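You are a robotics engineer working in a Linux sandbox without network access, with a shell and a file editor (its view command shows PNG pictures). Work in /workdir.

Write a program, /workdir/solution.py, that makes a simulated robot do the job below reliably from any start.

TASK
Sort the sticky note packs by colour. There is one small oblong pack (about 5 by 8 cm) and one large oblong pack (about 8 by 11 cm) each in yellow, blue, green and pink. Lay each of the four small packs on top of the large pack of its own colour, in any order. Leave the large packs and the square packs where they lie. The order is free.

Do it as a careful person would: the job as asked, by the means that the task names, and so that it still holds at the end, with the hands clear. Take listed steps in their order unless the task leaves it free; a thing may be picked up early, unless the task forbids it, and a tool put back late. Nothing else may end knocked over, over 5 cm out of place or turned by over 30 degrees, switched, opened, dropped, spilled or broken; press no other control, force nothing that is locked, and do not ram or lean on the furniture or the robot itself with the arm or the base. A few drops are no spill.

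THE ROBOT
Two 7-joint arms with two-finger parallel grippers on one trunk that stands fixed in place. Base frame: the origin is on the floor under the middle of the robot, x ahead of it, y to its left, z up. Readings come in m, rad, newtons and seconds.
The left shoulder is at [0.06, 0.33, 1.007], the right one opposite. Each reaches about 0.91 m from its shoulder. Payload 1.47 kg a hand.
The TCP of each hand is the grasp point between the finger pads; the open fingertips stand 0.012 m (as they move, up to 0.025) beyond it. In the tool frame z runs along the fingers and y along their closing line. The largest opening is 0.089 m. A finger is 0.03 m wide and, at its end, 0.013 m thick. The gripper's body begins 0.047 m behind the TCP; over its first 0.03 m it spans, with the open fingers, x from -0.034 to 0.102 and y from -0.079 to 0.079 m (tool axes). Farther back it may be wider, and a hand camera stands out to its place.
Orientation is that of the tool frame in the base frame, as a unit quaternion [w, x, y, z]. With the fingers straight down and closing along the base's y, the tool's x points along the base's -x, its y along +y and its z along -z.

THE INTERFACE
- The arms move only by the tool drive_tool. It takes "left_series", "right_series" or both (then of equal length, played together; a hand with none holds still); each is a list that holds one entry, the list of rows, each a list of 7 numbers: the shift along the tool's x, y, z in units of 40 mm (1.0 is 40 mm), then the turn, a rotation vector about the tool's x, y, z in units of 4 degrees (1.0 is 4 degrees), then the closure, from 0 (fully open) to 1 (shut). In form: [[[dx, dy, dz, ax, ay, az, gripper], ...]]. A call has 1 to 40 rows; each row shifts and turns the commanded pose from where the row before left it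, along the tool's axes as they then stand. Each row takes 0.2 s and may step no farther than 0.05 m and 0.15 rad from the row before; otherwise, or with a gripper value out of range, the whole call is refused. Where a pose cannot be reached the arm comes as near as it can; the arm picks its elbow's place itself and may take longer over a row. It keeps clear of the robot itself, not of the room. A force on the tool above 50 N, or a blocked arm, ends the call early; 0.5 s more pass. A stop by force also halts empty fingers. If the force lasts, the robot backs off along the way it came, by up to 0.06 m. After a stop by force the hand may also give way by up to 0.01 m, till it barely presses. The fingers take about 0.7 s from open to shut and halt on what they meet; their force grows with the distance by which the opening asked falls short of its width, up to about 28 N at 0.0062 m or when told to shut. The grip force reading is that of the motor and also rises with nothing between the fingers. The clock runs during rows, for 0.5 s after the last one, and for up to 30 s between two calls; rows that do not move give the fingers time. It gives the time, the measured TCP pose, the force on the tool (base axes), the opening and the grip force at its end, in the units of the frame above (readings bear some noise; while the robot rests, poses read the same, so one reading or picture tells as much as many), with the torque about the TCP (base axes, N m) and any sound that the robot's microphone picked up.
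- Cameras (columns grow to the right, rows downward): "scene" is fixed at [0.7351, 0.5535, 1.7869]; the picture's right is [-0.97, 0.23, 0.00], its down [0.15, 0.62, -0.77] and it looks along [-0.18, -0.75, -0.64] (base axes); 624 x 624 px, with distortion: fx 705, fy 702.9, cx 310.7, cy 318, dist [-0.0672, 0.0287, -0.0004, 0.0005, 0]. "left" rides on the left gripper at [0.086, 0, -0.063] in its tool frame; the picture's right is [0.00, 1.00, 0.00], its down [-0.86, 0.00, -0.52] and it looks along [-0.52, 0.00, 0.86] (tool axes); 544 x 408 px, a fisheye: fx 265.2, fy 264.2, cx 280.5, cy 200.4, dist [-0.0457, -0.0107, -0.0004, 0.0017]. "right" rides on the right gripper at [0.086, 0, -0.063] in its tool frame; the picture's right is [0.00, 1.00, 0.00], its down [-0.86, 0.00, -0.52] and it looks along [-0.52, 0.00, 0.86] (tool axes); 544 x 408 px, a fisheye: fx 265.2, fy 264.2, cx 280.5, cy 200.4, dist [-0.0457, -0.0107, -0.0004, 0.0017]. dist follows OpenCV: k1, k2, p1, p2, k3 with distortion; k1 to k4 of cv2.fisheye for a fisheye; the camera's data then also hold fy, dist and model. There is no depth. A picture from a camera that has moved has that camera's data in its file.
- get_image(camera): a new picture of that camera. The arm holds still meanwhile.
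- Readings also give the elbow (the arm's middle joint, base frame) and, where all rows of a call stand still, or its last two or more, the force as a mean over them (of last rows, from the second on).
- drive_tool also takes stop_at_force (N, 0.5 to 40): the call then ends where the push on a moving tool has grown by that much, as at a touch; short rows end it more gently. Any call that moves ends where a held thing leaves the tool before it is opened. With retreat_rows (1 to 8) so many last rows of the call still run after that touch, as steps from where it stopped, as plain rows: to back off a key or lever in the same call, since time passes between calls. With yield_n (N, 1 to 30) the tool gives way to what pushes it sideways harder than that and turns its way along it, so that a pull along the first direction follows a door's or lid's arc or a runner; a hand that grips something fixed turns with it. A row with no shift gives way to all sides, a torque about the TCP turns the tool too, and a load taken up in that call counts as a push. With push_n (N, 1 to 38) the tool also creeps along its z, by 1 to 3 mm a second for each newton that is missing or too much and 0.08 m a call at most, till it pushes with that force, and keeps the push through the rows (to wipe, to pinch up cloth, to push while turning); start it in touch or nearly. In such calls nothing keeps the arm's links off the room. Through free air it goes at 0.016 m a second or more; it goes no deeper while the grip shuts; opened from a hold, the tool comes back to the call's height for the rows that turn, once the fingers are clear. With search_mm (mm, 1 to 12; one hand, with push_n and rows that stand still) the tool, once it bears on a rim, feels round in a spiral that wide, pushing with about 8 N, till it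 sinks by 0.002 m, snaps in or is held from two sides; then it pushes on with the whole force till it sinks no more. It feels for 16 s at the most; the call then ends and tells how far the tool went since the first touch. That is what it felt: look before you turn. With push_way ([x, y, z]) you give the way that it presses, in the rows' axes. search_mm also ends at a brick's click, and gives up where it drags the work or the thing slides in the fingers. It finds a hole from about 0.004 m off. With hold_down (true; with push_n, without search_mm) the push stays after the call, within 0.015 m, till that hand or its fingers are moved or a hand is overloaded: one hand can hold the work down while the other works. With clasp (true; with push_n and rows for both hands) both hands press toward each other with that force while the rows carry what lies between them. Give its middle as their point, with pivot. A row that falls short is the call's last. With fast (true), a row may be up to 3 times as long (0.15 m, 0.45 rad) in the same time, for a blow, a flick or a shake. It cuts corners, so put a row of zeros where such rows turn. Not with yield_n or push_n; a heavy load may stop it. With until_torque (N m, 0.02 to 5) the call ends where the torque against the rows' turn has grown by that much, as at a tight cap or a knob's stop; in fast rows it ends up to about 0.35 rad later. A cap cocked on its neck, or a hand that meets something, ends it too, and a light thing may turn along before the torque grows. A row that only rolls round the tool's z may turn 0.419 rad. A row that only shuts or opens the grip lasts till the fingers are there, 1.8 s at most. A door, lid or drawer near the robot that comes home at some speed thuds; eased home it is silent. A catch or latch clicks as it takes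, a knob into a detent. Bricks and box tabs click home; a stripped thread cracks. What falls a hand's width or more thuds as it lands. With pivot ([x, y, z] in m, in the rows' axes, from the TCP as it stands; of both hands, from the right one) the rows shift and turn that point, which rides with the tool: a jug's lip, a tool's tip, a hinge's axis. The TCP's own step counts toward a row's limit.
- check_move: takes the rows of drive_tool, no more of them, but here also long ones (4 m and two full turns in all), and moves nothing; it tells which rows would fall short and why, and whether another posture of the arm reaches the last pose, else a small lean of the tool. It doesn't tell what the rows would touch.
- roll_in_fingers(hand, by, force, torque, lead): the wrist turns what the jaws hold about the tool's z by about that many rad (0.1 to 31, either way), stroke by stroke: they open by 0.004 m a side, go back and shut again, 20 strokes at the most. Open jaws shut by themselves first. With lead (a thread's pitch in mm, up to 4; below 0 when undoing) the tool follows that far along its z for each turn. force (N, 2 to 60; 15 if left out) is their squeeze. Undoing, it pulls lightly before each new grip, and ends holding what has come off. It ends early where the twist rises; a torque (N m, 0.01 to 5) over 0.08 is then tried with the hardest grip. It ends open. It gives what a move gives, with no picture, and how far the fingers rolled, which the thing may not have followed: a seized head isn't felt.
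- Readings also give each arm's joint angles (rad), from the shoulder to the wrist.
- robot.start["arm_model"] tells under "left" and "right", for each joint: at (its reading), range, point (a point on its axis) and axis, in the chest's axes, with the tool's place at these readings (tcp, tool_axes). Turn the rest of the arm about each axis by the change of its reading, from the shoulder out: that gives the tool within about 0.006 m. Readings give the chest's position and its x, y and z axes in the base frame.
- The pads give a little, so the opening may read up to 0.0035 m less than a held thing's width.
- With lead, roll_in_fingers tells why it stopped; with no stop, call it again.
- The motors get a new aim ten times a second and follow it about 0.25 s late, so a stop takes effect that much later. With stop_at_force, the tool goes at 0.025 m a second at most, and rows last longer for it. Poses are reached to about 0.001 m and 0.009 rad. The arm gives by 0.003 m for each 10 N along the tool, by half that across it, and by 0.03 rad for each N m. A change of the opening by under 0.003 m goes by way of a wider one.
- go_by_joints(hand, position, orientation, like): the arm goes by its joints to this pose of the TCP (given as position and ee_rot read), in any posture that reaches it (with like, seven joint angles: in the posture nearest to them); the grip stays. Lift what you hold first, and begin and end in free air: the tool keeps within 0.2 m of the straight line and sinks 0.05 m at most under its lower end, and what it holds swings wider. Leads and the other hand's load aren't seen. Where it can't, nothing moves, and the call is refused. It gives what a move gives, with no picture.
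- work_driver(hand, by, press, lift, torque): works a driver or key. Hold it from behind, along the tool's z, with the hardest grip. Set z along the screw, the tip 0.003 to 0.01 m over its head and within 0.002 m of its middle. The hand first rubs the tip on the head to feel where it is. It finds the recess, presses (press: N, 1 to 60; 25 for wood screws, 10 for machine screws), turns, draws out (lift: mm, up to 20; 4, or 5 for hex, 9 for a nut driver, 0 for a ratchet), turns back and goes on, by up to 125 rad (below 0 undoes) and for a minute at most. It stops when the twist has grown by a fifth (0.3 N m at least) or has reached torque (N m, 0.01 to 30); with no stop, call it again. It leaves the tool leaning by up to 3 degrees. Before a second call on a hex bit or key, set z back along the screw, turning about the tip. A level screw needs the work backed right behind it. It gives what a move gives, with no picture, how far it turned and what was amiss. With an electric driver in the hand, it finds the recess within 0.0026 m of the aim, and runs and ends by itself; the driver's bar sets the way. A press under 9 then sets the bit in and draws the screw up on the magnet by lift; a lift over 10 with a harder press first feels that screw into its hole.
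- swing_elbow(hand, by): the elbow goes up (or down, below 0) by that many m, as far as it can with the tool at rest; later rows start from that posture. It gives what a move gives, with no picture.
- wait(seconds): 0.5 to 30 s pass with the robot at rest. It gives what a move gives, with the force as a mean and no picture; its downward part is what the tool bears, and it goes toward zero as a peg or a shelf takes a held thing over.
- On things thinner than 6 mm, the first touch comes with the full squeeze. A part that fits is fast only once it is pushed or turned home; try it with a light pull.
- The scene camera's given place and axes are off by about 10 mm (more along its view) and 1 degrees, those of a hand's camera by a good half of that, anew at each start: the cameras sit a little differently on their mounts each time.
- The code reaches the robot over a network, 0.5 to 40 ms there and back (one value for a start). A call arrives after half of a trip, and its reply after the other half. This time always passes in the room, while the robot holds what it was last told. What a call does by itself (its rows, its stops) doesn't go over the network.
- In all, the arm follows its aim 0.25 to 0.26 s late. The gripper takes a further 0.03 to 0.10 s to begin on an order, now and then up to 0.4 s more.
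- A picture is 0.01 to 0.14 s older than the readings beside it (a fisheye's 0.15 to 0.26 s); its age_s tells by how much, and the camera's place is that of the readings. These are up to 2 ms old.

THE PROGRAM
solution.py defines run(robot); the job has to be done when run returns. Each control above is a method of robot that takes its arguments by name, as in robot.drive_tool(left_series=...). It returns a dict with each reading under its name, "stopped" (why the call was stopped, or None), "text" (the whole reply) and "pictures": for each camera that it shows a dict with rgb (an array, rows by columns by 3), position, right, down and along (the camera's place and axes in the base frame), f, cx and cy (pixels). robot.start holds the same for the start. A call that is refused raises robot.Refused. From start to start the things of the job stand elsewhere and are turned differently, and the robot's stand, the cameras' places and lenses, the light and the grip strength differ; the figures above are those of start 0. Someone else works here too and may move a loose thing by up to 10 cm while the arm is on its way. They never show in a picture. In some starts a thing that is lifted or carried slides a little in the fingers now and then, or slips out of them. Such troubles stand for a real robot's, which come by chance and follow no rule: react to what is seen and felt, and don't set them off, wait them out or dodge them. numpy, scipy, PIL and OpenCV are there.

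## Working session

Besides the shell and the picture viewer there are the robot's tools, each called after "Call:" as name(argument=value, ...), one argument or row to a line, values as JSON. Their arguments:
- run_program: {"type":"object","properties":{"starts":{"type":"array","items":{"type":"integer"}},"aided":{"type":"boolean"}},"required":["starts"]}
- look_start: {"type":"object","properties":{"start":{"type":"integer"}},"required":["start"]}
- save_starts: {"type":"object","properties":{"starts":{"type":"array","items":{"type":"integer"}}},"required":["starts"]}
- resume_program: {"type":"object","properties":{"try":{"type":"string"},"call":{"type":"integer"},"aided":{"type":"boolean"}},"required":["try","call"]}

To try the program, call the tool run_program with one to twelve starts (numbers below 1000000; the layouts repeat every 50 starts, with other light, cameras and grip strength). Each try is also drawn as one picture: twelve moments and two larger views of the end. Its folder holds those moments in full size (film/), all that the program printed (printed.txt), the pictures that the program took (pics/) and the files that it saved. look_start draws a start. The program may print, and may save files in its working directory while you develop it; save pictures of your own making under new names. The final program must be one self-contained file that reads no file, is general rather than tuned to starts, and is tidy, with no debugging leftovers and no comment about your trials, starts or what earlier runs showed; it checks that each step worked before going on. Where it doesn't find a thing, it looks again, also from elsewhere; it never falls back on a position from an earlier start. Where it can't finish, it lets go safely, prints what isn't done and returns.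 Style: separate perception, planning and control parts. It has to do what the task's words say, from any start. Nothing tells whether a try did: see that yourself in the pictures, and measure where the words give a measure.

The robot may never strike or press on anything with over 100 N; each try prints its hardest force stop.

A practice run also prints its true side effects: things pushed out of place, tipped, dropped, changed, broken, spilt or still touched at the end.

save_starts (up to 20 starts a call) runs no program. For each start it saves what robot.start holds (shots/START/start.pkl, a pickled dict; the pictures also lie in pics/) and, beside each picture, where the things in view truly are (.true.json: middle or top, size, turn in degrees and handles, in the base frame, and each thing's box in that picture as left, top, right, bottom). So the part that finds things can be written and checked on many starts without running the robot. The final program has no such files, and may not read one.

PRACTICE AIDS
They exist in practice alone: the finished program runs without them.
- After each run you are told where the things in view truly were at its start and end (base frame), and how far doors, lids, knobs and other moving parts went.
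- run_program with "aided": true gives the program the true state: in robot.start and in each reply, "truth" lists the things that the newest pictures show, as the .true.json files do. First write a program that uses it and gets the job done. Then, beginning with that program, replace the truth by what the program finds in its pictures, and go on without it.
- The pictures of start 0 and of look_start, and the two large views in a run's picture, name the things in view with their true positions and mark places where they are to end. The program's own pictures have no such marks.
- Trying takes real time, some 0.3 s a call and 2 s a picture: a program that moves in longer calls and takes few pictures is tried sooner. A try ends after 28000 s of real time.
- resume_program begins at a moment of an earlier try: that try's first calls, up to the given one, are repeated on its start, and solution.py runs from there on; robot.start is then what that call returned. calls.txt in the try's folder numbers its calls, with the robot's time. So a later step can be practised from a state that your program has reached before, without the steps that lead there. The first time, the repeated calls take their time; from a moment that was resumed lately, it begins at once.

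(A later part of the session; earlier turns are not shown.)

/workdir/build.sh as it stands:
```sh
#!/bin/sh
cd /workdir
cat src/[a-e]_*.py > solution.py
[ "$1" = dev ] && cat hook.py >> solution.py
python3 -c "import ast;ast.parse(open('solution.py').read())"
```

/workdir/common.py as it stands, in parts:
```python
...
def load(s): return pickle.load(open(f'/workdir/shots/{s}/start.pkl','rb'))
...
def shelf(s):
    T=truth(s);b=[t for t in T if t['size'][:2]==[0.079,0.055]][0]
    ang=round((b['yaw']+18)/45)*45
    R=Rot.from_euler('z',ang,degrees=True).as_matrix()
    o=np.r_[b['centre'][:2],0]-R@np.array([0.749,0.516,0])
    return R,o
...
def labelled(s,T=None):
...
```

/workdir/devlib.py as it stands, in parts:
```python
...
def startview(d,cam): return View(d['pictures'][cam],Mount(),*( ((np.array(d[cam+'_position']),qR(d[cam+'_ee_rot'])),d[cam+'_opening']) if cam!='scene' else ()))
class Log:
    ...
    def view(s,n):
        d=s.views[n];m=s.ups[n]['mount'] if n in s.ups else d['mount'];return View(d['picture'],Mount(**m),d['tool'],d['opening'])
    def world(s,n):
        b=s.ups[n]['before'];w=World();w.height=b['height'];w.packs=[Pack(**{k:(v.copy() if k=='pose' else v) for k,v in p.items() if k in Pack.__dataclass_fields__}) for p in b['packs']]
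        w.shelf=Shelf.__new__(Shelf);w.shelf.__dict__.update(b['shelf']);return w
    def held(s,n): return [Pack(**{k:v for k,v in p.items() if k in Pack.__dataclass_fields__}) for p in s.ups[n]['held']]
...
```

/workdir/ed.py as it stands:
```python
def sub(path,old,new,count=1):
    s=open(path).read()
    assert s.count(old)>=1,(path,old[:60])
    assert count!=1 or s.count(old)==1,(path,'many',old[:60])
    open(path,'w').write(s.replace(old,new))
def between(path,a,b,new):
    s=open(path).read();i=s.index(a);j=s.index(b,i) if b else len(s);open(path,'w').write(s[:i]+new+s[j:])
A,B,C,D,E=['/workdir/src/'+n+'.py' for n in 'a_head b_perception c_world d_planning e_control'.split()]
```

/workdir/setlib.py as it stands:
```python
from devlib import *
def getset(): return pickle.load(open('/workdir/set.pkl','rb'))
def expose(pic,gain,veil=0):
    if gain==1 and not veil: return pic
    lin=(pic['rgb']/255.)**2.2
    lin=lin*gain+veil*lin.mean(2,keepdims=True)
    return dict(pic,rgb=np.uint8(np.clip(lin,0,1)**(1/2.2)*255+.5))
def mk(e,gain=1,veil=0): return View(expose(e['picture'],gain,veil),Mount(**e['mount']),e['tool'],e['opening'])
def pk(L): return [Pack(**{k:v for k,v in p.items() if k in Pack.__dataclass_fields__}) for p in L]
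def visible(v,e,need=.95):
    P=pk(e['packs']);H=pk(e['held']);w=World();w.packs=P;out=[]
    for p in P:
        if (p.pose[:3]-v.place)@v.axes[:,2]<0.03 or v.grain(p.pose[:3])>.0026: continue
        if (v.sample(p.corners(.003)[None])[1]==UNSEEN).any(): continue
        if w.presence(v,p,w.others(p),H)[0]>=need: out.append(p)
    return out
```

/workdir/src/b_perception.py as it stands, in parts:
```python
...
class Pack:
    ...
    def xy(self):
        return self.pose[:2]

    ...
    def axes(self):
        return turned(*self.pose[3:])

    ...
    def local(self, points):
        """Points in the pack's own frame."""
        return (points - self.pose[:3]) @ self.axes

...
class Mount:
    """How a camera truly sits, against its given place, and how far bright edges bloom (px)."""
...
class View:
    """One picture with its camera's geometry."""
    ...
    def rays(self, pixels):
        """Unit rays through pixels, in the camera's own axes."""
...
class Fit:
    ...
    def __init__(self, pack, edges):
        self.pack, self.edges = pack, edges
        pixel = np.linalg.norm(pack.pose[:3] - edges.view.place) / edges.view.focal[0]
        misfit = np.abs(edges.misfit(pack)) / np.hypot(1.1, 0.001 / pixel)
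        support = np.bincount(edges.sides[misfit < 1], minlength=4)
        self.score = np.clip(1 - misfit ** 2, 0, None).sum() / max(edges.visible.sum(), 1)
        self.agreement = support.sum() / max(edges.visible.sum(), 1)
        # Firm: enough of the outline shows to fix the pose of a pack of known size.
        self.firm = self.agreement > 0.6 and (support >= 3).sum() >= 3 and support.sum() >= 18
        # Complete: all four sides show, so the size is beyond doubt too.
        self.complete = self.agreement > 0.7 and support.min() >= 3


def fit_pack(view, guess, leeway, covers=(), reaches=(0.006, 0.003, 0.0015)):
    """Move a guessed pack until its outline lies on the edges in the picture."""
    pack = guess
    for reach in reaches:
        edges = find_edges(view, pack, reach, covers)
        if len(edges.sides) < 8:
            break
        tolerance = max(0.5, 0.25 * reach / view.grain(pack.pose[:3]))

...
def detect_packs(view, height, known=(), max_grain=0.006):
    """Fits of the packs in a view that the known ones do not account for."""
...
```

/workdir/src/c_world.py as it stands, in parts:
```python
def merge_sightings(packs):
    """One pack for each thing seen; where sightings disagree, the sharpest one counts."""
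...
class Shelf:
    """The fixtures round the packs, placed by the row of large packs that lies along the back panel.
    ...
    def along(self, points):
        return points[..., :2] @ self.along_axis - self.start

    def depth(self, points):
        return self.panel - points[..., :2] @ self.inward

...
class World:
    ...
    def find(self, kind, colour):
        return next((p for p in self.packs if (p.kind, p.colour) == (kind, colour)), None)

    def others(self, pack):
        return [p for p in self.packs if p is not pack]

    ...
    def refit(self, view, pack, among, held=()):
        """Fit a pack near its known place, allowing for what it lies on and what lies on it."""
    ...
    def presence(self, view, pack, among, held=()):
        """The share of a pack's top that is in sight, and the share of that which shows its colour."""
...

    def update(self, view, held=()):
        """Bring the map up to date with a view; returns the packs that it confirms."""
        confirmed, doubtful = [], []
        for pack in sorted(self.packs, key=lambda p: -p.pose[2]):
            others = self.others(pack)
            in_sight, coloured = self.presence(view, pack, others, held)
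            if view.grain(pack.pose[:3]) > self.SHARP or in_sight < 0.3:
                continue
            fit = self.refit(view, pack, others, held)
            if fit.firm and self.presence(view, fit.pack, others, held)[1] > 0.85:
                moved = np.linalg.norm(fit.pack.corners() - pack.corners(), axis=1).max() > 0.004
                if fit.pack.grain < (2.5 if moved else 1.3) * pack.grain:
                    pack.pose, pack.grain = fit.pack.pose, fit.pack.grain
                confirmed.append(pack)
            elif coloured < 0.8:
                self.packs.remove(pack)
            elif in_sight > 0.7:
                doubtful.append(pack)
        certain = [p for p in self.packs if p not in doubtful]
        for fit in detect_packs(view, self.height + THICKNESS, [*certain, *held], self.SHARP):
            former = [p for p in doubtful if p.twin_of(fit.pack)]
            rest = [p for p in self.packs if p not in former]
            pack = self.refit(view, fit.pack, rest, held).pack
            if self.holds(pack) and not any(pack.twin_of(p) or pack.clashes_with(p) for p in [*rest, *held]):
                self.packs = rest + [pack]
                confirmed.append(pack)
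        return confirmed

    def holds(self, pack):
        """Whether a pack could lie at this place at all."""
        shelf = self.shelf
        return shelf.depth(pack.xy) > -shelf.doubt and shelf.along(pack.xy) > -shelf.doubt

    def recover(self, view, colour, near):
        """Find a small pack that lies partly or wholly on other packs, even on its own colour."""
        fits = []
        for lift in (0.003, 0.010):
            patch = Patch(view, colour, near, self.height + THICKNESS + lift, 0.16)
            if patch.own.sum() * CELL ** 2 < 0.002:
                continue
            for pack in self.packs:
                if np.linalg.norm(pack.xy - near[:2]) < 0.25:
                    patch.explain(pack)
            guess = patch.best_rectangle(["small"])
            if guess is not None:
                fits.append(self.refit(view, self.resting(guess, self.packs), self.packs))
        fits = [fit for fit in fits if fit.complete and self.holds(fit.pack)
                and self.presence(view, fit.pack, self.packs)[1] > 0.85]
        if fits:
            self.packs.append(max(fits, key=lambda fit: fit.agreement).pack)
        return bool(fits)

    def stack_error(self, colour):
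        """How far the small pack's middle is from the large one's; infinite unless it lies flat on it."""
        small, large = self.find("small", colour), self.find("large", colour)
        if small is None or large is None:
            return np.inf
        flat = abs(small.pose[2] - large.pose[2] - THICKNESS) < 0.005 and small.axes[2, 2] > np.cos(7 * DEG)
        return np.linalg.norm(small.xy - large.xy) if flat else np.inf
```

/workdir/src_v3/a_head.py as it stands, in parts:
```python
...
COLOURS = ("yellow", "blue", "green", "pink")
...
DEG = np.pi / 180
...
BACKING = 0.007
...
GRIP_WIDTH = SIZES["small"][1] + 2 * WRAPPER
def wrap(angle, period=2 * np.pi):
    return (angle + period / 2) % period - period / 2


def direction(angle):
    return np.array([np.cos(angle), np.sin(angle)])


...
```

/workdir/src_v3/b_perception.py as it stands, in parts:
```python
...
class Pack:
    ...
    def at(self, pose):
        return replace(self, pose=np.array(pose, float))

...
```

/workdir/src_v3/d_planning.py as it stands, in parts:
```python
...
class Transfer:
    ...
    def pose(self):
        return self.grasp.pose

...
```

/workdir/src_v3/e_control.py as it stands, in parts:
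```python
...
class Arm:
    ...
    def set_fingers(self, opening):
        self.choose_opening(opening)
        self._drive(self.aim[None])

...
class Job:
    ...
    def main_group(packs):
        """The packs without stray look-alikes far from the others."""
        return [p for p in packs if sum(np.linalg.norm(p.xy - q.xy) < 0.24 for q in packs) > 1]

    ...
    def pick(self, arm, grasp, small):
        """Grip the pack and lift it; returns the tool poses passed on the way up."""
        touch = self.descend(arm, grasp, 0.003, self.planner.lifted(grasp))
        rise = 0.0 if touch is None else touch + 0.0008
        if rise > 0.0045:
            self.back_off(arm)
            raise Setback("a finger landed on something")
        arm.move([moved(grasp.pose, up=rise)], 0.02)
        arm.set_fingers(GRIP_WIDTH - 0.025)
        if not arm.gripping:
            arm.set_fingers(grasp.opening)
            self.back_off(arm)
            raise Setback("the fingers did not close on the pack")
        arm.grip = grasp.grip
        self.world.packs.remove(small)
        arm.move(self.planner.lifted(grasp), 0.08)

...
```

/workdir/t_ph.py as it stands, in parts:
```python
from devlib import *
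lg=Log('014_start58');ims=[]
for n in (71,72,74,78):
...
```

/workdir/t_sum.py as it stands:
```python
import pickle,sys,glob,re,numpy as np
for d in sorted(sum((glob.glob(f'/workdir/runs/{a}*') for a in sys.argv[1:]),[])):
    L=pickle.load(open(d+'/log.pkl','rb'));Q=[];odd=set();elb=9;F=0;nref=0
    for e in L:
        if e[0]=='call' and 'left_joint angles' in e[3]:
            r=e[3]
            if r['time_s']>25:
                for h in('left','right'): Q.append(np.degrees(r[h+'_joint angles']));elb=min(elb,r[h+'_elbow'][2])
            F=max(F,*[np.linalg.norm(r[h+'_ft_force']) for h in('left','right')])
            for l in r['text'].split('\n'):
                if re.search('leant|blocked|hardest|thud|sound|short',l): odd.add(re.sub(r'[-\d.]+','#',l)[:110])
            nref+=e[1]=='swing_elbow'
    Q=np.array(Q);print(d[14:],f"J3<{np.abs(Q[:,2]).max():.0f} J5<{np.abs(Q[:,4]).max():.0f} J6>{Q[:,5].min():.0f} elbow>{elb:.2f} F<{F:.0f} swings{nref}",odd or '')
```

```bash
cd /workdir && python3 - <<'E'
from ed import *
sub(B,'''        support = np.bincount(edges.sides[misfit < 1], minlength=4)
''','''        self.supporting = edges.rays[misfit < 1] @ edges.view.axes.T
        support = np.bincount(edges.sides[misfit < 1], minlength=4)
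''')
sub(B,'''        self.complete = self.agreement > 0.7 and support.min() >= 3
''','''        self.complete = self.agreement > 0.7 and support.min() >= 3

    def stands_out_from(self, packs):
        """Whether the evidence is more than the outlines of other packs of the same colour."""
        place, own = self.edges.view.place, np.ones(len(self.supporting), bool)
        for other in (p for p in packs if p.colour == self.pack.colour):
            spots = place + self.supporting * (other.pose[2] - place[2]) / self.supporting[:, 2:]
            beyond = (np.abs(other.local(spots)[:, :2]) - other.half).max(axis=1)
            own &= (beyond < -0.003) | (beyond > BACKING)
        return own.sum() >= 7
''')
sub(C,'''            if fit.firm and self.presence(view, fit.pack, others, held)[1] > 0.85:
''','''            if fit.firm and self.is_there(view, fit, others, held):
''')
sub(C,'''        fits = [fit for fit in fits if fit.complete and self.holds(fit.pack)
                and self.presence(view, fit.pack, self.packs)[1] > 0.85]
''','''        fits = [fit for fit in fits if fit.complete and self.holds(fit.pack) and self.is_there(view, fit, self.packs)]
''')
sub(C,'''    def update(self, view, held=()):''','''    def is_there(self, view, fit, among, held=()):
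        """Whether a fitted pack shows its colour and, if it may lie on others, edges of its own."""
        return (self.presence(view, fit.pack, among, held)[1] > 0.85
                and (fit.pack.kind != "small" or fit.stands_out_from(among)))

    def update(self, view, held=()):''')
sub(E,'''        arm.set_fingers(GRIP_WIDTH - 0.025)
        if not arm.gripping:
''','''        arm.set_fingers(GRIP_WIDTH - 0.025)
        self.world.packs.remove(small)
        if not arm.gripping:
''')
sub(E,'''        arm.grip = grasp.grip
        self.world.packs.remove(small)
''','''        arm.grip = grasp.grip
''')
E
cat > t_own.py <<'E'
from setlib import *
# own-edge counts for small packs on their own colour: real stacks vs phantoms
def count(fit,packs):
    place,own=fit.edges.view.place,np.ones(len(fit.supporting),bool)
    for other in (p for p in packs if p.colour==fit.pack.colour):
        spots=place+fit.supporting*(other.pose[2]-place[2])/fit.supporting[:,2:]
        b=(np.abs(other.local(spots)[:,:2])-other.half).max(axis=1);own&=(b<-.003)|(b>BACKING)
    return int(own.sum())
lg=Log('014_start58');out=[]
for n in range(72,81):
    w=lg.world(n);v=lg.view(n);p=w.find('small','pink');f=w.refit(v,p,w.others(p));out.append((count(f,w.others(p)),bool(f.firm)))
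w=lg.world(71);v=lg.view(71);w.update(v);print('phantom',out,w.recover(v,'pink',np.array([.596,.077])))
for gain,veil in((1,0),(2.2,.3)):
  R=[];Ph=[]
  for r in sorted(os.listdir('runs')):
    if r[:3] not in ('012','013','014'): continue
    lg=Log(r)
    for n in lg.ups:
        w=lg.world(n);H=lg.held(n)
        if w.shelf.doubt or H or lg.views[n]['tool'] is None: continue
        d=lg.views[n];v=View(expose(d['picture'],gain,veil),Mount(**lg.ups[n]['mount']),d['tool'],d['opening'])
        ax=v.place+v.axes[:,2]*(.93-v.place[2])/v.axes[2,2]
        for c in COLOURS:
            p=w.find('small',c);L=w.find('large',c)
            if L is None or np.linalg.norm(L.xy-v.place[:2])>.16 or v.place[2]>1.15: continue
            if w.stack_error(c)<.02:
                if w.presence(v,p,w.others(p))[0]<.9: continue
                f=w.refit(v,p,w.others(p));R.append(count(f,w.others(p)) if f.firm else -1)
            elif p is not None and w.presence(v,L,w.others(L))[0]>.9:
                for turn in (0,90):
                  for off in (-.008,0,.008):
                    q=p.at([*(L.xy+off*direction(L.heading)),L.pose[2]+.01,L.heading+turn*DEG,0,0]);f=w.refit(v,q,w.others(p));Ph.append(count(f,w.others(p)) if f.firm else -1)
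  print('real',np.bincount(np.array(R)+1),'\nphantom',np.bincount(np.array(Ph)+1))
E
export OMP_NUM_THREADS=1 OPENBLAS_NUM_THREADS=1; (python3 t_own.py > o0.txt 2>&1 & python3 t_drop.py 011_start12 011_start18 011_start20 011_start3 > o1.txt 2>&1; wait); cat o0.txt o1.txt
```

```text
phantom [(0, True), (9, True), (13, True), (11, True), (13, True), (14, True), (12, True), (12, True), (9, True)] False
real [ 0  0  0  0  0  0  0  0  0  0  1  0  1  0  1  3  0  5  5 47 17 19  5 12
 13 11  6  4  9 14  8  4  2  2  0  4  6  4  0  4  0  3] 
phantom [498   0   0   0   0   0   4   1   1]
real [ 5  0  0  0  0  0  1  0  2  0  1  0  2  5  0  1  0  1  4 46 14 16  9 14
 12 10  6  5  8 15  3  5  3  4  0  4  6  3  2  0  0  3] 
phantom [502   0   0   0   0   0   2]
011_start12 {'uok': 34, 'rok': 15, 'miss': 2, 'BAD': 0} 32g:miss/t0 40g:miss/t12
011_start18 {'uok': 39, 'rok': 18, 'miss': 3, 'BAD': 0} 36g:miss/t0 40g:miss/t0 81y:miss/t0
011_start20 {'uok': 17, 'rok': 19, 'miss': 3, 'BAD': 0} 35g:miss/t0 43g:miss/t11 67y:miss/t0
011_start3 {'uok': 36, 'rok': 16, 'miss': 2, 'BAD': 0} 35g:miss/t0 47g:miss/t9
```

```bash
cd /workdir && sed -i 's/return own.sum() >= 7/return own.sum() >= 8/' src/b_perception.py && cat > t_sketch.py <<'E'
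from devlib import *
import types
S=sorted(map(int,os.listdir('shots')))[int(sys.argv[1])::2];E=[]
for s in S:
    d=load(s);T=labelled(s);R,o=shelf(s);t0=time.time()
    sight=[];ok=False
    for k,cam in enumerate(['scene','left','right']):
        sight+=[f.pack for f in detect_packs(startview(d,cam),.93)]
        packs=Job.main_group(merge_sightings(sight))
        if sum(p.kind=='large' for p in packs)>=3 and len(packs)>=8: ok=True;break
    if not ok: print(s,'NO SKETCH',len(packs));continue
    sh=Shelf(packs,.06)
    face=wrap(sh.facing-np.arctan2(R[1,0],R[0,0]))/DEG
    pan=[sh.depth((R@[.79,y,0]+o)[:2]) for y in(0,.6)];st=sh.along((R@[.7,-.045,0]+o)[:2])
    bad=[]
    for p in packs:
        m=min(T,key=lambda t:np.hypot(*(p.xy-t['centre'][:2]))+(.03 if t['colour']!=p.colour else 0));e=np.hypot(*(p.xy-m['centre'][:2]))
        if not(e<.07 and (m['kind'],m['colour'])==(p.kind,p.colour)) and (p.kind!='square' or e<.04): bad.append(f"{p.kind[:2]}-{p.colour[0]}{p.xy.round(2)}({m['kind'][:2]}{m['colour'][0]} {e:.2f})")
    miss=[k_[0]+c[0] for k_ in('small','large') for c in COLOURS if not any((p.kind,p.colour)==(k_,c) for p in packs)]
    E.append([face,*pan,st,sh.length,time.time()-t0])
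    if bad or miss or k or abs(face)>6 or max(np.abs(pan))>.05 or abs(st)>.05: print(s,'views',k+1,bad,miss,np.round(E[-1],3))
print(np.percentile(E,[0,50,100],axis=0).round(3))
E
export OMP_NUM_THREADS=1 OPENBLAS_NUM_THREADS=1; (python3 t_sketch.py 0 > o0.txt 2>&1 & python3 t_sketch.py 1 > o1.txt 2>&1; wait); cat o0.txt o1.txt
```

```text
6 views 1 [] ['lp'] [ 0.287 -0.006 -0.009 -0.016  1.036  2.944]
10 views 1 [] ['lp'] [ 4.746  0.033 -0.016 -0.138  0.953  3.825]
50 views 1 [] ['lp'] [-0.666 -0.003  0.004 -0.129  0.936  2.703]
67 NO SKETCH 14
100 views 3 ['sm-p[ 0.36 -0.77](sqp 0.02)'] [] [-1.013  0.013  0.024  0.011  1.064  4.918]
102 views 1 ['la-p[ 0.34 -0.86](lap 0.09)'] [] [-0.459  0.038  0.043  0.037  1.112  2.688]
110 views 3 [] ['lg'] [ 4.523e+00  4.400e-02 -3.000e-03  8.000e-03  1.083e+00  4.715e+00]
126 views 1 [] ['lp'] [ 3.533  0.087  0.05  -0.117  1.001  1.973]
152 views 1 ['la-p[ 0.34 -0.84](lap 0.10)'] ['sb'] [-0.183 -0.016 -0.014  0.021  1.092  2.757]
162 views 1 ['la-y[0.57 0.43](lay 0.08)'] [] [-7.719 -0.053  0.027 -0.041  0.919  2.774]
178 views 1 ['sq-y[0.39 0.71](sqg 0.01)'] ['sg'] [-1.025e+00  1.000e-03  1.200e-02 -8.000e-03  9.910e-01  3.594e+00]
[[-7.719e+00 -5.300e-02 -1.900e-02 -1.380e-01  9.190e-01  1.598e+00]
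 [-8.690e-01  4.000e-03  1.300e-02 -6.000e-03  9.960e-01  2.932e+00]
 [ 4.746e+00  8.700e-02  5.000e-02  3.700e-02  1.112e+00  6.265e+00]]
15 views 1 ['la-p[ 0.58 -0.  ](sqp 0.02)'] [] [-0.268  0.01   0.013  0.018  0.989  2.837]
25 views 1 [] ['lp'] [-4.813 -0.037  0.013  0.011  1.005  2.226]
51 views 1 [] ['lp'] [-0.335  0.013  0.017  0.011  1.047  3.908]
74 views 1 ['la-p[0.53 0.  ](sqp 0.02)'] [] [-0.312  0.012  0.015  0.015  1.009  1.859]
79 views 1 [] [] [0.563 0.055 0.049 0.024 1.091 2.675]
157 views 1 ['la-p[0.51 0.05](sqp 0.04)'] [] [-0.994 -0.022 -0.011 -0.032  1.025  2.471]
167 views 1 [] ['lp'] [ 4.13   0.059  0.016 -0.16   0.944  3.317]
169 views 1 ['la-p[0.59 0.01](sqp 0.02)'] [] [4.006 0.053 0.011 0.01  0.986 3.083]
177 views 1 [] [] [-0.363  0.051  0.054  0.014  1.073  2.35 ]
179 views 1 [] ['lp'] [ 1.073  0.03   0.019 -0.114  0.959  1.903]
[[-4.813e+00 -4.100e-02 -2.700e-02 -1.600e-01  9.320e-01  1.803e+00]
 [-5.910e-01  4.000e-03  1.300e-02 -4.000e-03  9.890e-01  2.904e+00]
 [ 4.130e+00  5.900e-02  5.400e-02  2.700e-02  1.091e+00  5.003e+00]]
```

```bash
cd /workdir && ./build.sh dev
```

```text
(no output)
```

Call:
run_program(
  starts=[58,67,125,126,162,178],
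  aided=true,
)

```text
start 58: the program ran to its end; ended at 293 s after 222 calls; force stops 0; side effects: none; picture: runs/019_start58/film.png
truly, at the start (base frame, m): small sticky note pack middle [0.392, 0.604, 0.925], turned -157.0 degrees; large sticky note pack middle [0.673, 0.406, 0.925], turned -14.0 degrees; small sticky note pack middle [0.699, 0.516, 0.933], turned -18.0 degrees; large sticky note pack middle [0.688, 0.272, 0.925], turned -86.0 degrees; small sticky note pack middle [0.693, 0.617, 0.925], turned -4.0 degrees; large sticky note pack middle [0.686, 0.138, 0.925], turned -93.0 degrees; small sticky note pack middle [0.204, 0.717, 0.925], turned -144.0 degrees; large sticky note pack middle [0.682, 0.019, 0.925], turned -94.0 degrees; square sticky note pack middle [0.388, 0.709, 0.925], turned -73.0 degrees; square sticky note pack middle [0.641, 0.55, 0.925], turned -105.0 degrees; face mask pouch middle [0.536, -0.188, 1.003], turned -94.0 degrees; square sticky note pack middle [0.515, 0.149, 0.925], turned -94.0 degrees; square sticky note pack middle [0.369, 0.832, 0.925], turned -111.0 degrees; face mask pouch middle [0.587, -0.171, 0.998], turned -92.0 degrees; square sticky note pack middle [0.585, 0.019, 0.925], turned -93.0 degrees; square sticky note pack middle [0.583, 0.267, 0.925], turned -81.0 degrees
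truly, at the end (base frame, m): small sticky note pack middle [0.671, 0.407, 0.935], turned 156.0 degrees; large sticky note pack middle [0.673, 0.406, 0.925], turned -14.0 degrees; small sticky note pack middle [0.689, 0.274, 0.935], turned 4.0 degrees; large sticky note pack middle [0.689, 0.272, 0.925], turned -85.0 degrees; small sticky note pack middle [0.684, 0.14, 0.935], turned -4.0 degrees; large sticky note pack middle [0.686, 0.138, 0.925], turned -93.0 degrees; small sticky note pack middle [0.683, 0.02, 0.935], turned 166.0 degrees; large sticky note pack middle [0.682, 0.019, 0.925], turned -94.0 degrees; arm sleeve pack middle [0.536, -0.482, 1.035], turned -93.0 degrees; arm sleeve pack middle [0.56, -0.426, 1.016], turned -92.0 degrees; arm sleeve pack middle [0.583, -0.436, 0.998], turned -96.0 degrees; arm sleeve pack middle [0.616, -0.621, 1.045], turned -85.0 degrees; arm sleeve pack middle [0.616, -0.601, 1.024], turned -91.0 degrees; face mask pouch middle [0.542, -0.296, 1.001], turned -98.0 degrees; arm sleeve pack middle [0.612, -0.592, 1.002], turned -88.0 degrees; face mask pouch middle [0.638, -0.393, 0.985], turned -90.0 degrees
green: a finger landed on something
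green: a pack was not seen where it was expected
Done: each small pack lies on the large pack of its colour.
t=293s cpu=61s calls=222 views=29 h=0.9208

start 67: the program ran to its end; ended at 316 s after 237 calls; force stops 0; side effects: none; picture: runs/019_start67/film.png
truly, at the start (base frame, m): small sticky note pack middle [0.631, -0.113, 0.925], turned -130.0 degrees; large sticky note pack middle [0.752, -0.471, 0.925], turned 121.0 degrees; small sticky note pack middle [0.859, -0.412, 0.933], turned -63.0 degrees; large sticky note pack middle [0.679, -0.577, 0.925], turned -130.0 degrees; small sticky note pack middle [0.936, -0.282, 0.925], turned -63.0 degrees; large sticky note pack middle [0.583, -0.67, 0.925], turned -138.0 degrees; small sticky note pack middle [0.678, 0.029, 0.925], turned 129.0 degrees; large sticky note pack middle [0.496, -0.752, 0.925], turned -139.0 degrees; square sticky note pack middle [0.47, -0.541, 0.925], turned -139.0 degrees; square sticky note pack middle [0.602, -0.506, 0.925], turned -126.0 degrees; bottle cap middle [0.473, -0.509, 0.826], turned -139.0 degrees; bottle cap middle [0.429, -0.554, 0.826], turned -130.0 degrees; bottle cap middle [0.518, -0.464, 0.826], turned -134.0 degrees; square sticky note pack middle [0.427, -0.683, 0.925], turned -138.0 degrees; bottle cap middle [0.563, -0.42, 0.826], turned -136.0 degrees; bottle cap middle [0.524, -0.533, 0.826], turned -131.0 degrees
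truly, at the end (base frame, m): small sticky note pack middle [0.75, -0.47, 0.935], turned 141.0 degrees; large sticky note pack middle [0.752, -0.471, 0.925], turned 121.0 degrees; small sticky note pack middle [0.681, -0.573, 0.935], turned -41.0 degrees; large sticky note pack middle [0.679, -0.577, 0.925], turned -130.0 degrees; small sticky note pack middle [0.583, -0.667, 0.935], turned -48.0 degrees; large sticky note pack middle [0.583, -0.671, 0.925], turned -138.0 degrees; small sticky note pack middle [0.497, -0.753, 0.935], turned 121.0 degrees; large sticky note pack middle [0.496, -0.752, 0.925], turned -139.0 degrees; square sticky note pack middle [0.47, -0.541, 0.925], turned -139.0 degrees; square sticky note pack middle [0.427, -0.683, 0.925], turned -138.0 degrees; square sticky note pack middle [0.602, -0.506, 0.925], turned -126.0 degrees; bottle cap middle [0.473, -0.509, 0.826], turned -139.0 degrees; face mask pouch middle [0.246, -0.795, 1.003], turned -139.0 degrees; face mask pouch middle [0.294, -0.819, 0.998], turned -137.0 degrees; bottle cap middle [0.518, -0.464, 0.826], turned -134.0 degrees; bottle cap middle [0.478, -0.578, 0.826], turned -135.0 degrees
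pink: the pack slipped out of the fingers
pink: the pack slipped out of the fingers
green: a pack was not seen where it was expected
Done: each small pack lies on the large pack of its colour.
t=316s cpu=67s calls=237 views=35 h=0.9189

start 125: the program ran to its end; ended at 273 s after 209 calls; force stops 0; side effects: none; picture: runs/019_start125/film.png
truly, at the start (base frame, m): small sticky note pack middle [0.6, -0.459, 0.925], turned -113.0 degrees; large sticky note pack middle [0.394, -0.737, 0.925], turned -174.0 degrees; small sticky note pack middle [0.516, -0.749, 0.933], turned -108.0 degrees; large sticky note pack middle [0.272, -0.738, 0.925], turned -175.0 degrees; small sticky note pack middle [0.663, -0.711, 0.925], turned -180.0 degrees; large sticky note pack middle [0.142, -0.71, 0.925], turned 100.0 degrees; small sticky note pack middle [0.73, -0.275, 0.925], turned -114.0 degrees; large sticky note pack middle [0.019, -0.732, 0.925], turned 176.0 degrees; square sticky note pack middle [0.267, -0.633, 0.925], turned -171.0 degrees; square sticky note pack middle [0.149, -0.565, 0.925], turned 176.0 degrees; bottle cap middle [0.301, -0.545, 0.826], turned 179.0 degrees; bottle cap middle [0.365, -0.545, 0.826], turned -177.0 degrees; bottle cap middle [0.238, -0.545, 0.826], turned -179.0 degrees; bottle cap middle [0.258, -0.597, 0.826], turned 180.0 degrees; square sticky note pack middle [0.55, -0.691, 0.925], turned 165.0 degrees; square sticky note pack middle [0.019, -0.635, 0.925], turned 177.0 degrees
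truly, at the end (base frame, m): small sticky note pack middle [0.391, -0.735, 0.935], turned 96.0 degrees; large sticky note pack middle [0.394, -0.737, 0.925], turned -174.0 degrees; small sticky note pack middle [0.274, -0.737, 0.935], turned -85.0 degrees; large sticky note pack middle [0.272, -0.738, 0.925], turned -175.0 degrees; small sticky note pack middle [0.141, -0.718, 0.935], turned 87.0 degrees; large sticky note pack middle [0.142, -0.71, 0.925], turned 100.0 degrees; small sticky note pack middle [0.02, -0.733, 0.935], turned 76.0 degrees; large sticky note pack middle [0.019, -0.733, 0.925], turned 176.0 degrees; square sticky note pack middle [0.267, -0.633, 0.925], turned -171.0 degrees; square sticky note pack middle [0.55, -0.691, 0.925], turned 165.0 degrees; square sticky note pack middle [0.149, -0.565, 0.925], turned 176.0 degrees; bottle cap middle [0.365, -0.545, 0.826], turned -177.0 degrees; bottle cap middle [0.301, -0.545, 0.826], turned 179.0 degrees; bottle cap middle [0.238, -0.545, 0.826], turned -179.0 degrees; bottle cap middle [0.258, -0.597, 0.826], turned 180.0 degrees; square sticky note pack middle [0.709, -0.437, 0.925], turned -163.0 degrees
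blue: the pack slipped out of the fingers
Done: each small pack lies on the large pack of its colour.
t=273s cpu=53s calls=209 views=28 h=0.9187

start 126: the program ran to its end; ended at 333 s after 247 calls; force stops 0; side effects: none; picture: runs/019_start126/film.png
truly, at the start (base frame, m): small sticky note pack middle [0.527, -0.115, 0.925], turned 100.0 degrees; large sticky note pack middle [0.693, -0.561, 0.925], turned -129.0 degrees; small sticky note pack middle [0.789, -0.483, 0.933], turned -63.0 degrees; large sticky note pack middle [0.609, -0.648, 0.925], turned -130.0 degrees; small sticky note pack middle [0.893, -0.363, 0.925], turned 58.0 degrees; large sticky note pack middle [0.512, -0.741, 0.925], turned -138.0 degrees; small sticky note pack middle [0.655, 0.039, 0.925], turned -156.0 degrees; large sticky note pack middle [0.425, -0.822, 0.925], turned -139.0 degrees; square sticky note pack middle [0.399, -0.612, 0.925], turned -139.0 degrees; square sticky note pack middle [0.531, -0.577, 0.925], turned -126.0 degrees; bottle cap middle [0.448, -0.535, 0.826], turned -134.0 degrees; bottle cap middle [0.403, -0.58, 0.826], turned -139.0 degrees; bottle cap middle [0.493, -0.49, 0.826], turned -136.0 degrees; square sticky note pack middle [0.356, -0.754, 0.925], turned -138.0 degrees; bottle cap middle [0.358, -0.625, 0.826], turned -130.0 degrees; bottle cap middle [0.537, -0.445, 0.826], turned -132.0 degrees
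truly, at the end (base frame, m): small sticky note pack middle [0.691, -0.559, 0.935], turned 141.0 degrees; large sticky note pack middle [0.694, -0.561, 0.925], turned -129.0 degrees; small sticky note pack middle [0.612, -0.647, 0.935], turned -40.0 degrees; large sticky note pack middle [0.609, -0.648, 0.925], turned -130.0 degrees; small sticky note pack middle [0.51, -0.738, 0.935], turned -47.0 degrees; large sticky note pack middle [0.512, -0.741, 0.925], turned -138.0 degrees; small sticky note pack middle [0.426, -0.825, 0.935], turned 91.0 degrees; large sticky note pack middle [0.425, -0.822, 0.925], turned -139.0 degrees; square sticky note pack middle [0.399, -0.612, 0.925], turned -139.0 degrees; square sticky note pack middle [0.531, -0.577, 0.925], turned -126.0 degrees; bottle cap middle [0.448, -0.535, 0.826], turned -134.0 degrees; square sticky note pack middle [0.356, -0.754, 0.925], turned -138.0 degrees; bottle cap middle [0.403, -0.58, 0.826], turned -139.0 degrees; bottle cap middle [0.493, -0.49, 0.826], turned -136.0 degrees; bottle cap middle [0.358, -0.625, 0.826], turned -130.0 degrees; bottle cap middle [0.537, -0.445, 0.826], turned -132.0 degrees
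pink: the pack slipped out of the fingers
pink: the pack slipped out of the fingers
yellow: a pack was not seen where it was expected
yellow: the pack slipped out of the fingers
Done: each small pack lies on the large pack of its colour.
t=333s cpu=62s calls=247 views=34 h=0.9189

start 162: the program ran to its end; ended at 295 s after 223 calls; force stops 0; side effects: none; picture: runs/019_start162/film.png
truly, at the start (base frame, m): small sticky note pack middle [0.377, 0.595, 0.925], turned -52.0 degrees; large sticky note pack middle [0.637, 0.393, 0.925], turned -84.0 degrees; small sticky note pack middle [0.649, 0.516, 0.933], turned -18.0 degrees; large sticky note pack middle [0.638, 0.272, 0.925], turned -86.0 degrees; small sticky note pack middle [0.643, 0.617, 0.925], turned -4.0 degrees; large sticky note pack middle [0.636, 0.138, 0.925], turned -93.0 degrees; small sticky note pack middle [0.2, 0.727, 0.925], turned -6.0 degrees; large sticky note pack middle [0.632, 0.019, 0.925], turned -94.0 degrees; square sticky note pack middle [0.465, 0.149, 0.925], turned -94.0 degrees; square sticky note pack middle [0.535, 0.019, 0.925], turned -93.0 degrees; square sticky note pack middle [0.533, 0.267, 0.925], turned -81.0 degrees; face mask pouch middle [0.486, -0.188, 1.003], turned -94.0 degrees; square sticky note pack middle [0.591, 0.55, 0.925], turned -105.0 degrees; face mask pouch middle [0.537, -0.171, 0.998], turned -92.0 degrees; bottle cap middle [0.445, 0.365, 0.826], turned -87.0 degrees; bottle cap middle [0.445, 0.047, 0.826], turned -90.0 degrees
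truly, at the end (base frame, m): small sticky note pack middle [0.636, 0.393, 0.935], turned -174.0 degrees; large sticky note pack middle [0.637, 0.393, 0.925], turned -84.0 degrees; small sticky note pack middle [0.64, 0.275, 0.935], turned 5.0 degrees; large sticky note pack middle [0.639, 0.272, 0.925], turned -86.0 degrees; small sticky note pack middle [0.633, 0.139, 0.935], turned -3.0 degrees; large sticky note pack middle [0.636, 0.138, 0.925], turned -93.0 degrees; small sticky note pack middle [0.632, 0.014, 0.935], turned -14.0 degrees; large sticky note pack middle [0.632, 0.019, 0.925], turned -94.0 degrees; arm sleeve pack middle [0.486, -0.482, 1.035], turned -93.0 degrees; arm sleeve pack middle [0.51, -0.426, 1.016], turned -92.0 degrees; arm sleeve pack middle [0.533, -0.436, 0.998], turned -96.0 degrees; arm sleeve pack middle [0.566, -0.621, 1.045], turned -85.0 degrees; arm sleeve pack middle [0.566, -0.601, 1.024], turned -91.0 degrees; arm sleeve pack middle [0.562, -0.592, 1.002], turned -88.0 degrees; face mask pouch middle [0.492, -0.296, 1.001], turned -98.0 degrees; face mask pouch middle [0.588, -0.393, 0.985], turned -90.0 degrees
green: the pack slipped out of the fingers
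Done: each small pack lies on the large pack of its colour.
t=295s cpu=59s calls=223 views=29 h=0.9205

start 178: the program ran to its end; ended at 283 s after 215 calls; force stops 0; side effects: none; picture: runs/019_start178/film.png
truly, at the start (base frame, m): small sticky note pack middle [0.45, 0.589, 0.925], turned 176.0 degrees; large sticky note pack middle [0.687, 0.393, 0.925], turned -84.0 degrees; small sticky note pack middle [0.699, 0.516, 0.933], turned -18.0 degrees; large sticky note pack middle [0.688, 0.272, 0.925], turned -86.0 degrees; small sticky note pack middle [0.687, 0.671, 0.925], turned 130.0 degrees; large sticky note pack middle [0.686, 0.138, 0.925], turned -93.0 degrees; small sticky note pack middle [0.264, 0.706, 0.925], turned -98.0 degrees; large sticky note pack middle [0.682, 0.019, 0.925], turned -94.0 degrees; square sticky note pack middle [0.515, 0.149, 0.925], turned -94.0 degrees; face mask pouch middle [0.536, -0.188, 1.003], turned -94.0 degrees; square sticky note pack middle [0.585, 0.019, 0.925], turned -93.0 degrees; face mask pouch middle [0.587, -0.171, 0.998], turned -92.0 degrees; square sticky note pack middle [0.583, 0.267, 0.925], turned -81.0 degrees; square sticky note pack middle [0.388, 0.709, 0.925], turned -73.0 degrees; face mask pouch middle [0.626, -0.178, 0.996], turned -93.0 degrees; square sticky note pack middle [0.641, 0.55, 0.925], turned -105.0 degrees
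truly, at the end (base frame, m): small sticky note pack middle [0.685, 0.394, 0.935], turned -174.0 degrees; large sticky note pack middle [0.687, 0.393, 0.925], turned -84.0 degrees; small sticky note pack middle [0.688, 0.274, 0.935], turned 15.0 degrees; large sticky note pack middle [0.689, 0.272, 0.925], turned -86.0 degrees; small sticky note pack middle [0.689, 0.141, 0.935], turned 175.0 degrees; large sticky note pack middle [0.686, 0.138, 0.925], turned -93.0 degrees; small sticky note pack middle [0.681, 0.017, 0.935], turned 165.0 degrees; large sticky note pack middle [0.682, 0.019, 0.925], turned -94.0 degrees; arm sleeve pack middle [0.536, -0.482, 1.035], turned -93.0 degrees; arm sleeve pack middle [0.56, -0.426, 1.016], turned -92.0 degrees; arm sleeve pack middle [0.583, -0.436, 0.998], turned -96.0 degrees; arm sleeve pack middle [0.616, -0.621, 1.045], turned -85.0 degrees; arm sleeve pack middle [0.616, -0.601, 1.024], turned -91.0 degrees; face mask pouch middle [0.542, -0.296, 1.001], turned -98.0 degrees; arm sleeve pack middle [0.612, -0.592, 1.002], turned -88.0 degrees; face mask pouch middle [0.638, -0.393, 0.985], turned -90.0 degrees
yellow: the pack slipped out of the fingers
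Done: each small pack lies on the large pack of its colour.
t=283s cpu=55s calls=215 views=28 h=0.9202
```

```bash
cd /workdir && cat > t_slip.py <<'E'
from devlib import *
for r in sorted(os.listdir('runs')):
    if r[:3] not in sys.argv[1:] or not os.path.exists(f'runs/{r}/log.pkl'): continue
    L=[e for e in Log(r).L if e[0]=='call'];hold=None;out=[];grips=[]
    for e in L:
        rep=e[3];h=e[2].get('hand') or ('left' if 'left_series' in e[2] else 'right' if 'right_series' in e[2] else None)
        if e[1] not in('drive_tool','go_by_joints') or f'{h}_opening' not in rep: continue
        op,f=rep[f'{h}_opening'],rep[f'{h}_gripper_force']
        if hold is None and .05<op<.066 and f>8: hold=(rep['time_s'],np.array(rep[f'{h}_position']));grips.append(round(f));n=0
        elif hold is not None:
            n+=1
            if op<.045 or 'left the tool' in (rep['stopped'] or ''):
                p=np.array(rep[f'{h}_position']);out.append(f"pick{len(grips)} call+{n} {e[1][:5]} {rep['time_s']-hold[0]:.1f}s d={np.linalg.norm(p-hold[1])*100:.0f}cm");hold=None
            elif f<5: hold=None
    print(r,'grip N',grips,out)
E
python3 t_slip.py 012 013 014 019; python3 t_sum.py 019
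```

```text
012_start1 grip N [29, 28, 28, 28] []
012_start12 grip N [28, 28, 28, 28] []
012_start14 grip N [28, 27, 27, 28, 28] []
012_start17 grip N [21, 21, 21, 20] []
012_start20 grip N [28, 28, 28, 28] []
012_start9 grip N [28, 28, 28, 28, 28, 28] ['pick1 call+2 drive 3.5s d=15cm', 'pick5 call+2 drive 3.6s d=9cm']
013_start52 grip N [28, 28, 28, 28] []
013_start55 grip N [28, 28, 27, 28] []
013_start60 grip N [21, 21, 21, 21, 20, 21] ['pick1 call+2 drive 3.7s d=25cm', 'pick2 call+2 drive 4.7s d=30cm']
013_start75 grip N [28, 27, 28, 28] []
013_start76 grip N [28, 28, 28, 27] []
013_start77 grip N [23, 23, 23, 23, 22] ['pick1 call+2 drive 4.3s d=21cm']
014_start53 grip N [23, 23, 23, 23] []
014_start54 grip N [28, 28, 28, 28] []
014_start56 grip N [28, 28, 28, 28] []
014_start57 grip N [28, 28, 28, 28, 28, 28, 28] ['pick1 call+2 drive 4.0s d=28cm', 'pick6 call+1 drive 1.1s d=3cm']
014_start58 grip N [28, 28, 28] []
014_start61 grip N [21, 21, 21, 21, 21] ['pick2 call+2 drive 3.6s d=21cm']
019_start125 grip N [28, 28, 27, 28, 28] ['pick3 call+2 drive 3.7s d=19cm']
019_start126 grip N [27, 26, 26, 26, 26, 26, 25] ['pick1 call+4 drive 9.1s d=58cm', 'pick2 call+1 drive 1.1s d=3cm']
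019_start162 grip N [24, 24, 24, 24, 24] ['pick2 call+2 drive 5.6s d=46cm']
019_start178 grip N [20, 20, 20, 20, 20] []
019_start58 grip N [28, 28, 28, 28] []
019_start67 grip N [28, 28, 28, 28, 29, 28] ['pick1 call+1 drive 1.2s d=3cm', 'pick2 call+2 drive 4.3s d=29cm']
019_start125 J3<24 J5<77 J6>4 elbow>1.14 F<3 swings0 
019_start126 J3<25 J5<90 J6>2 elbow>1.13 F<4 swings0 
019_start162 J3<23 J5<67 J6>4 elbow>1.14 F<3 swings0 
019_start178 J3<24 J5<94 J6>1 elbow>1.17 F<3 swings0 
019_start58 J3<23 J5<94 J6>4 elbow>1.18 F<2 swings0 
019_start67 J3<48 J5<87 J6>8 elbow>1.11 F<5 swings0 
```

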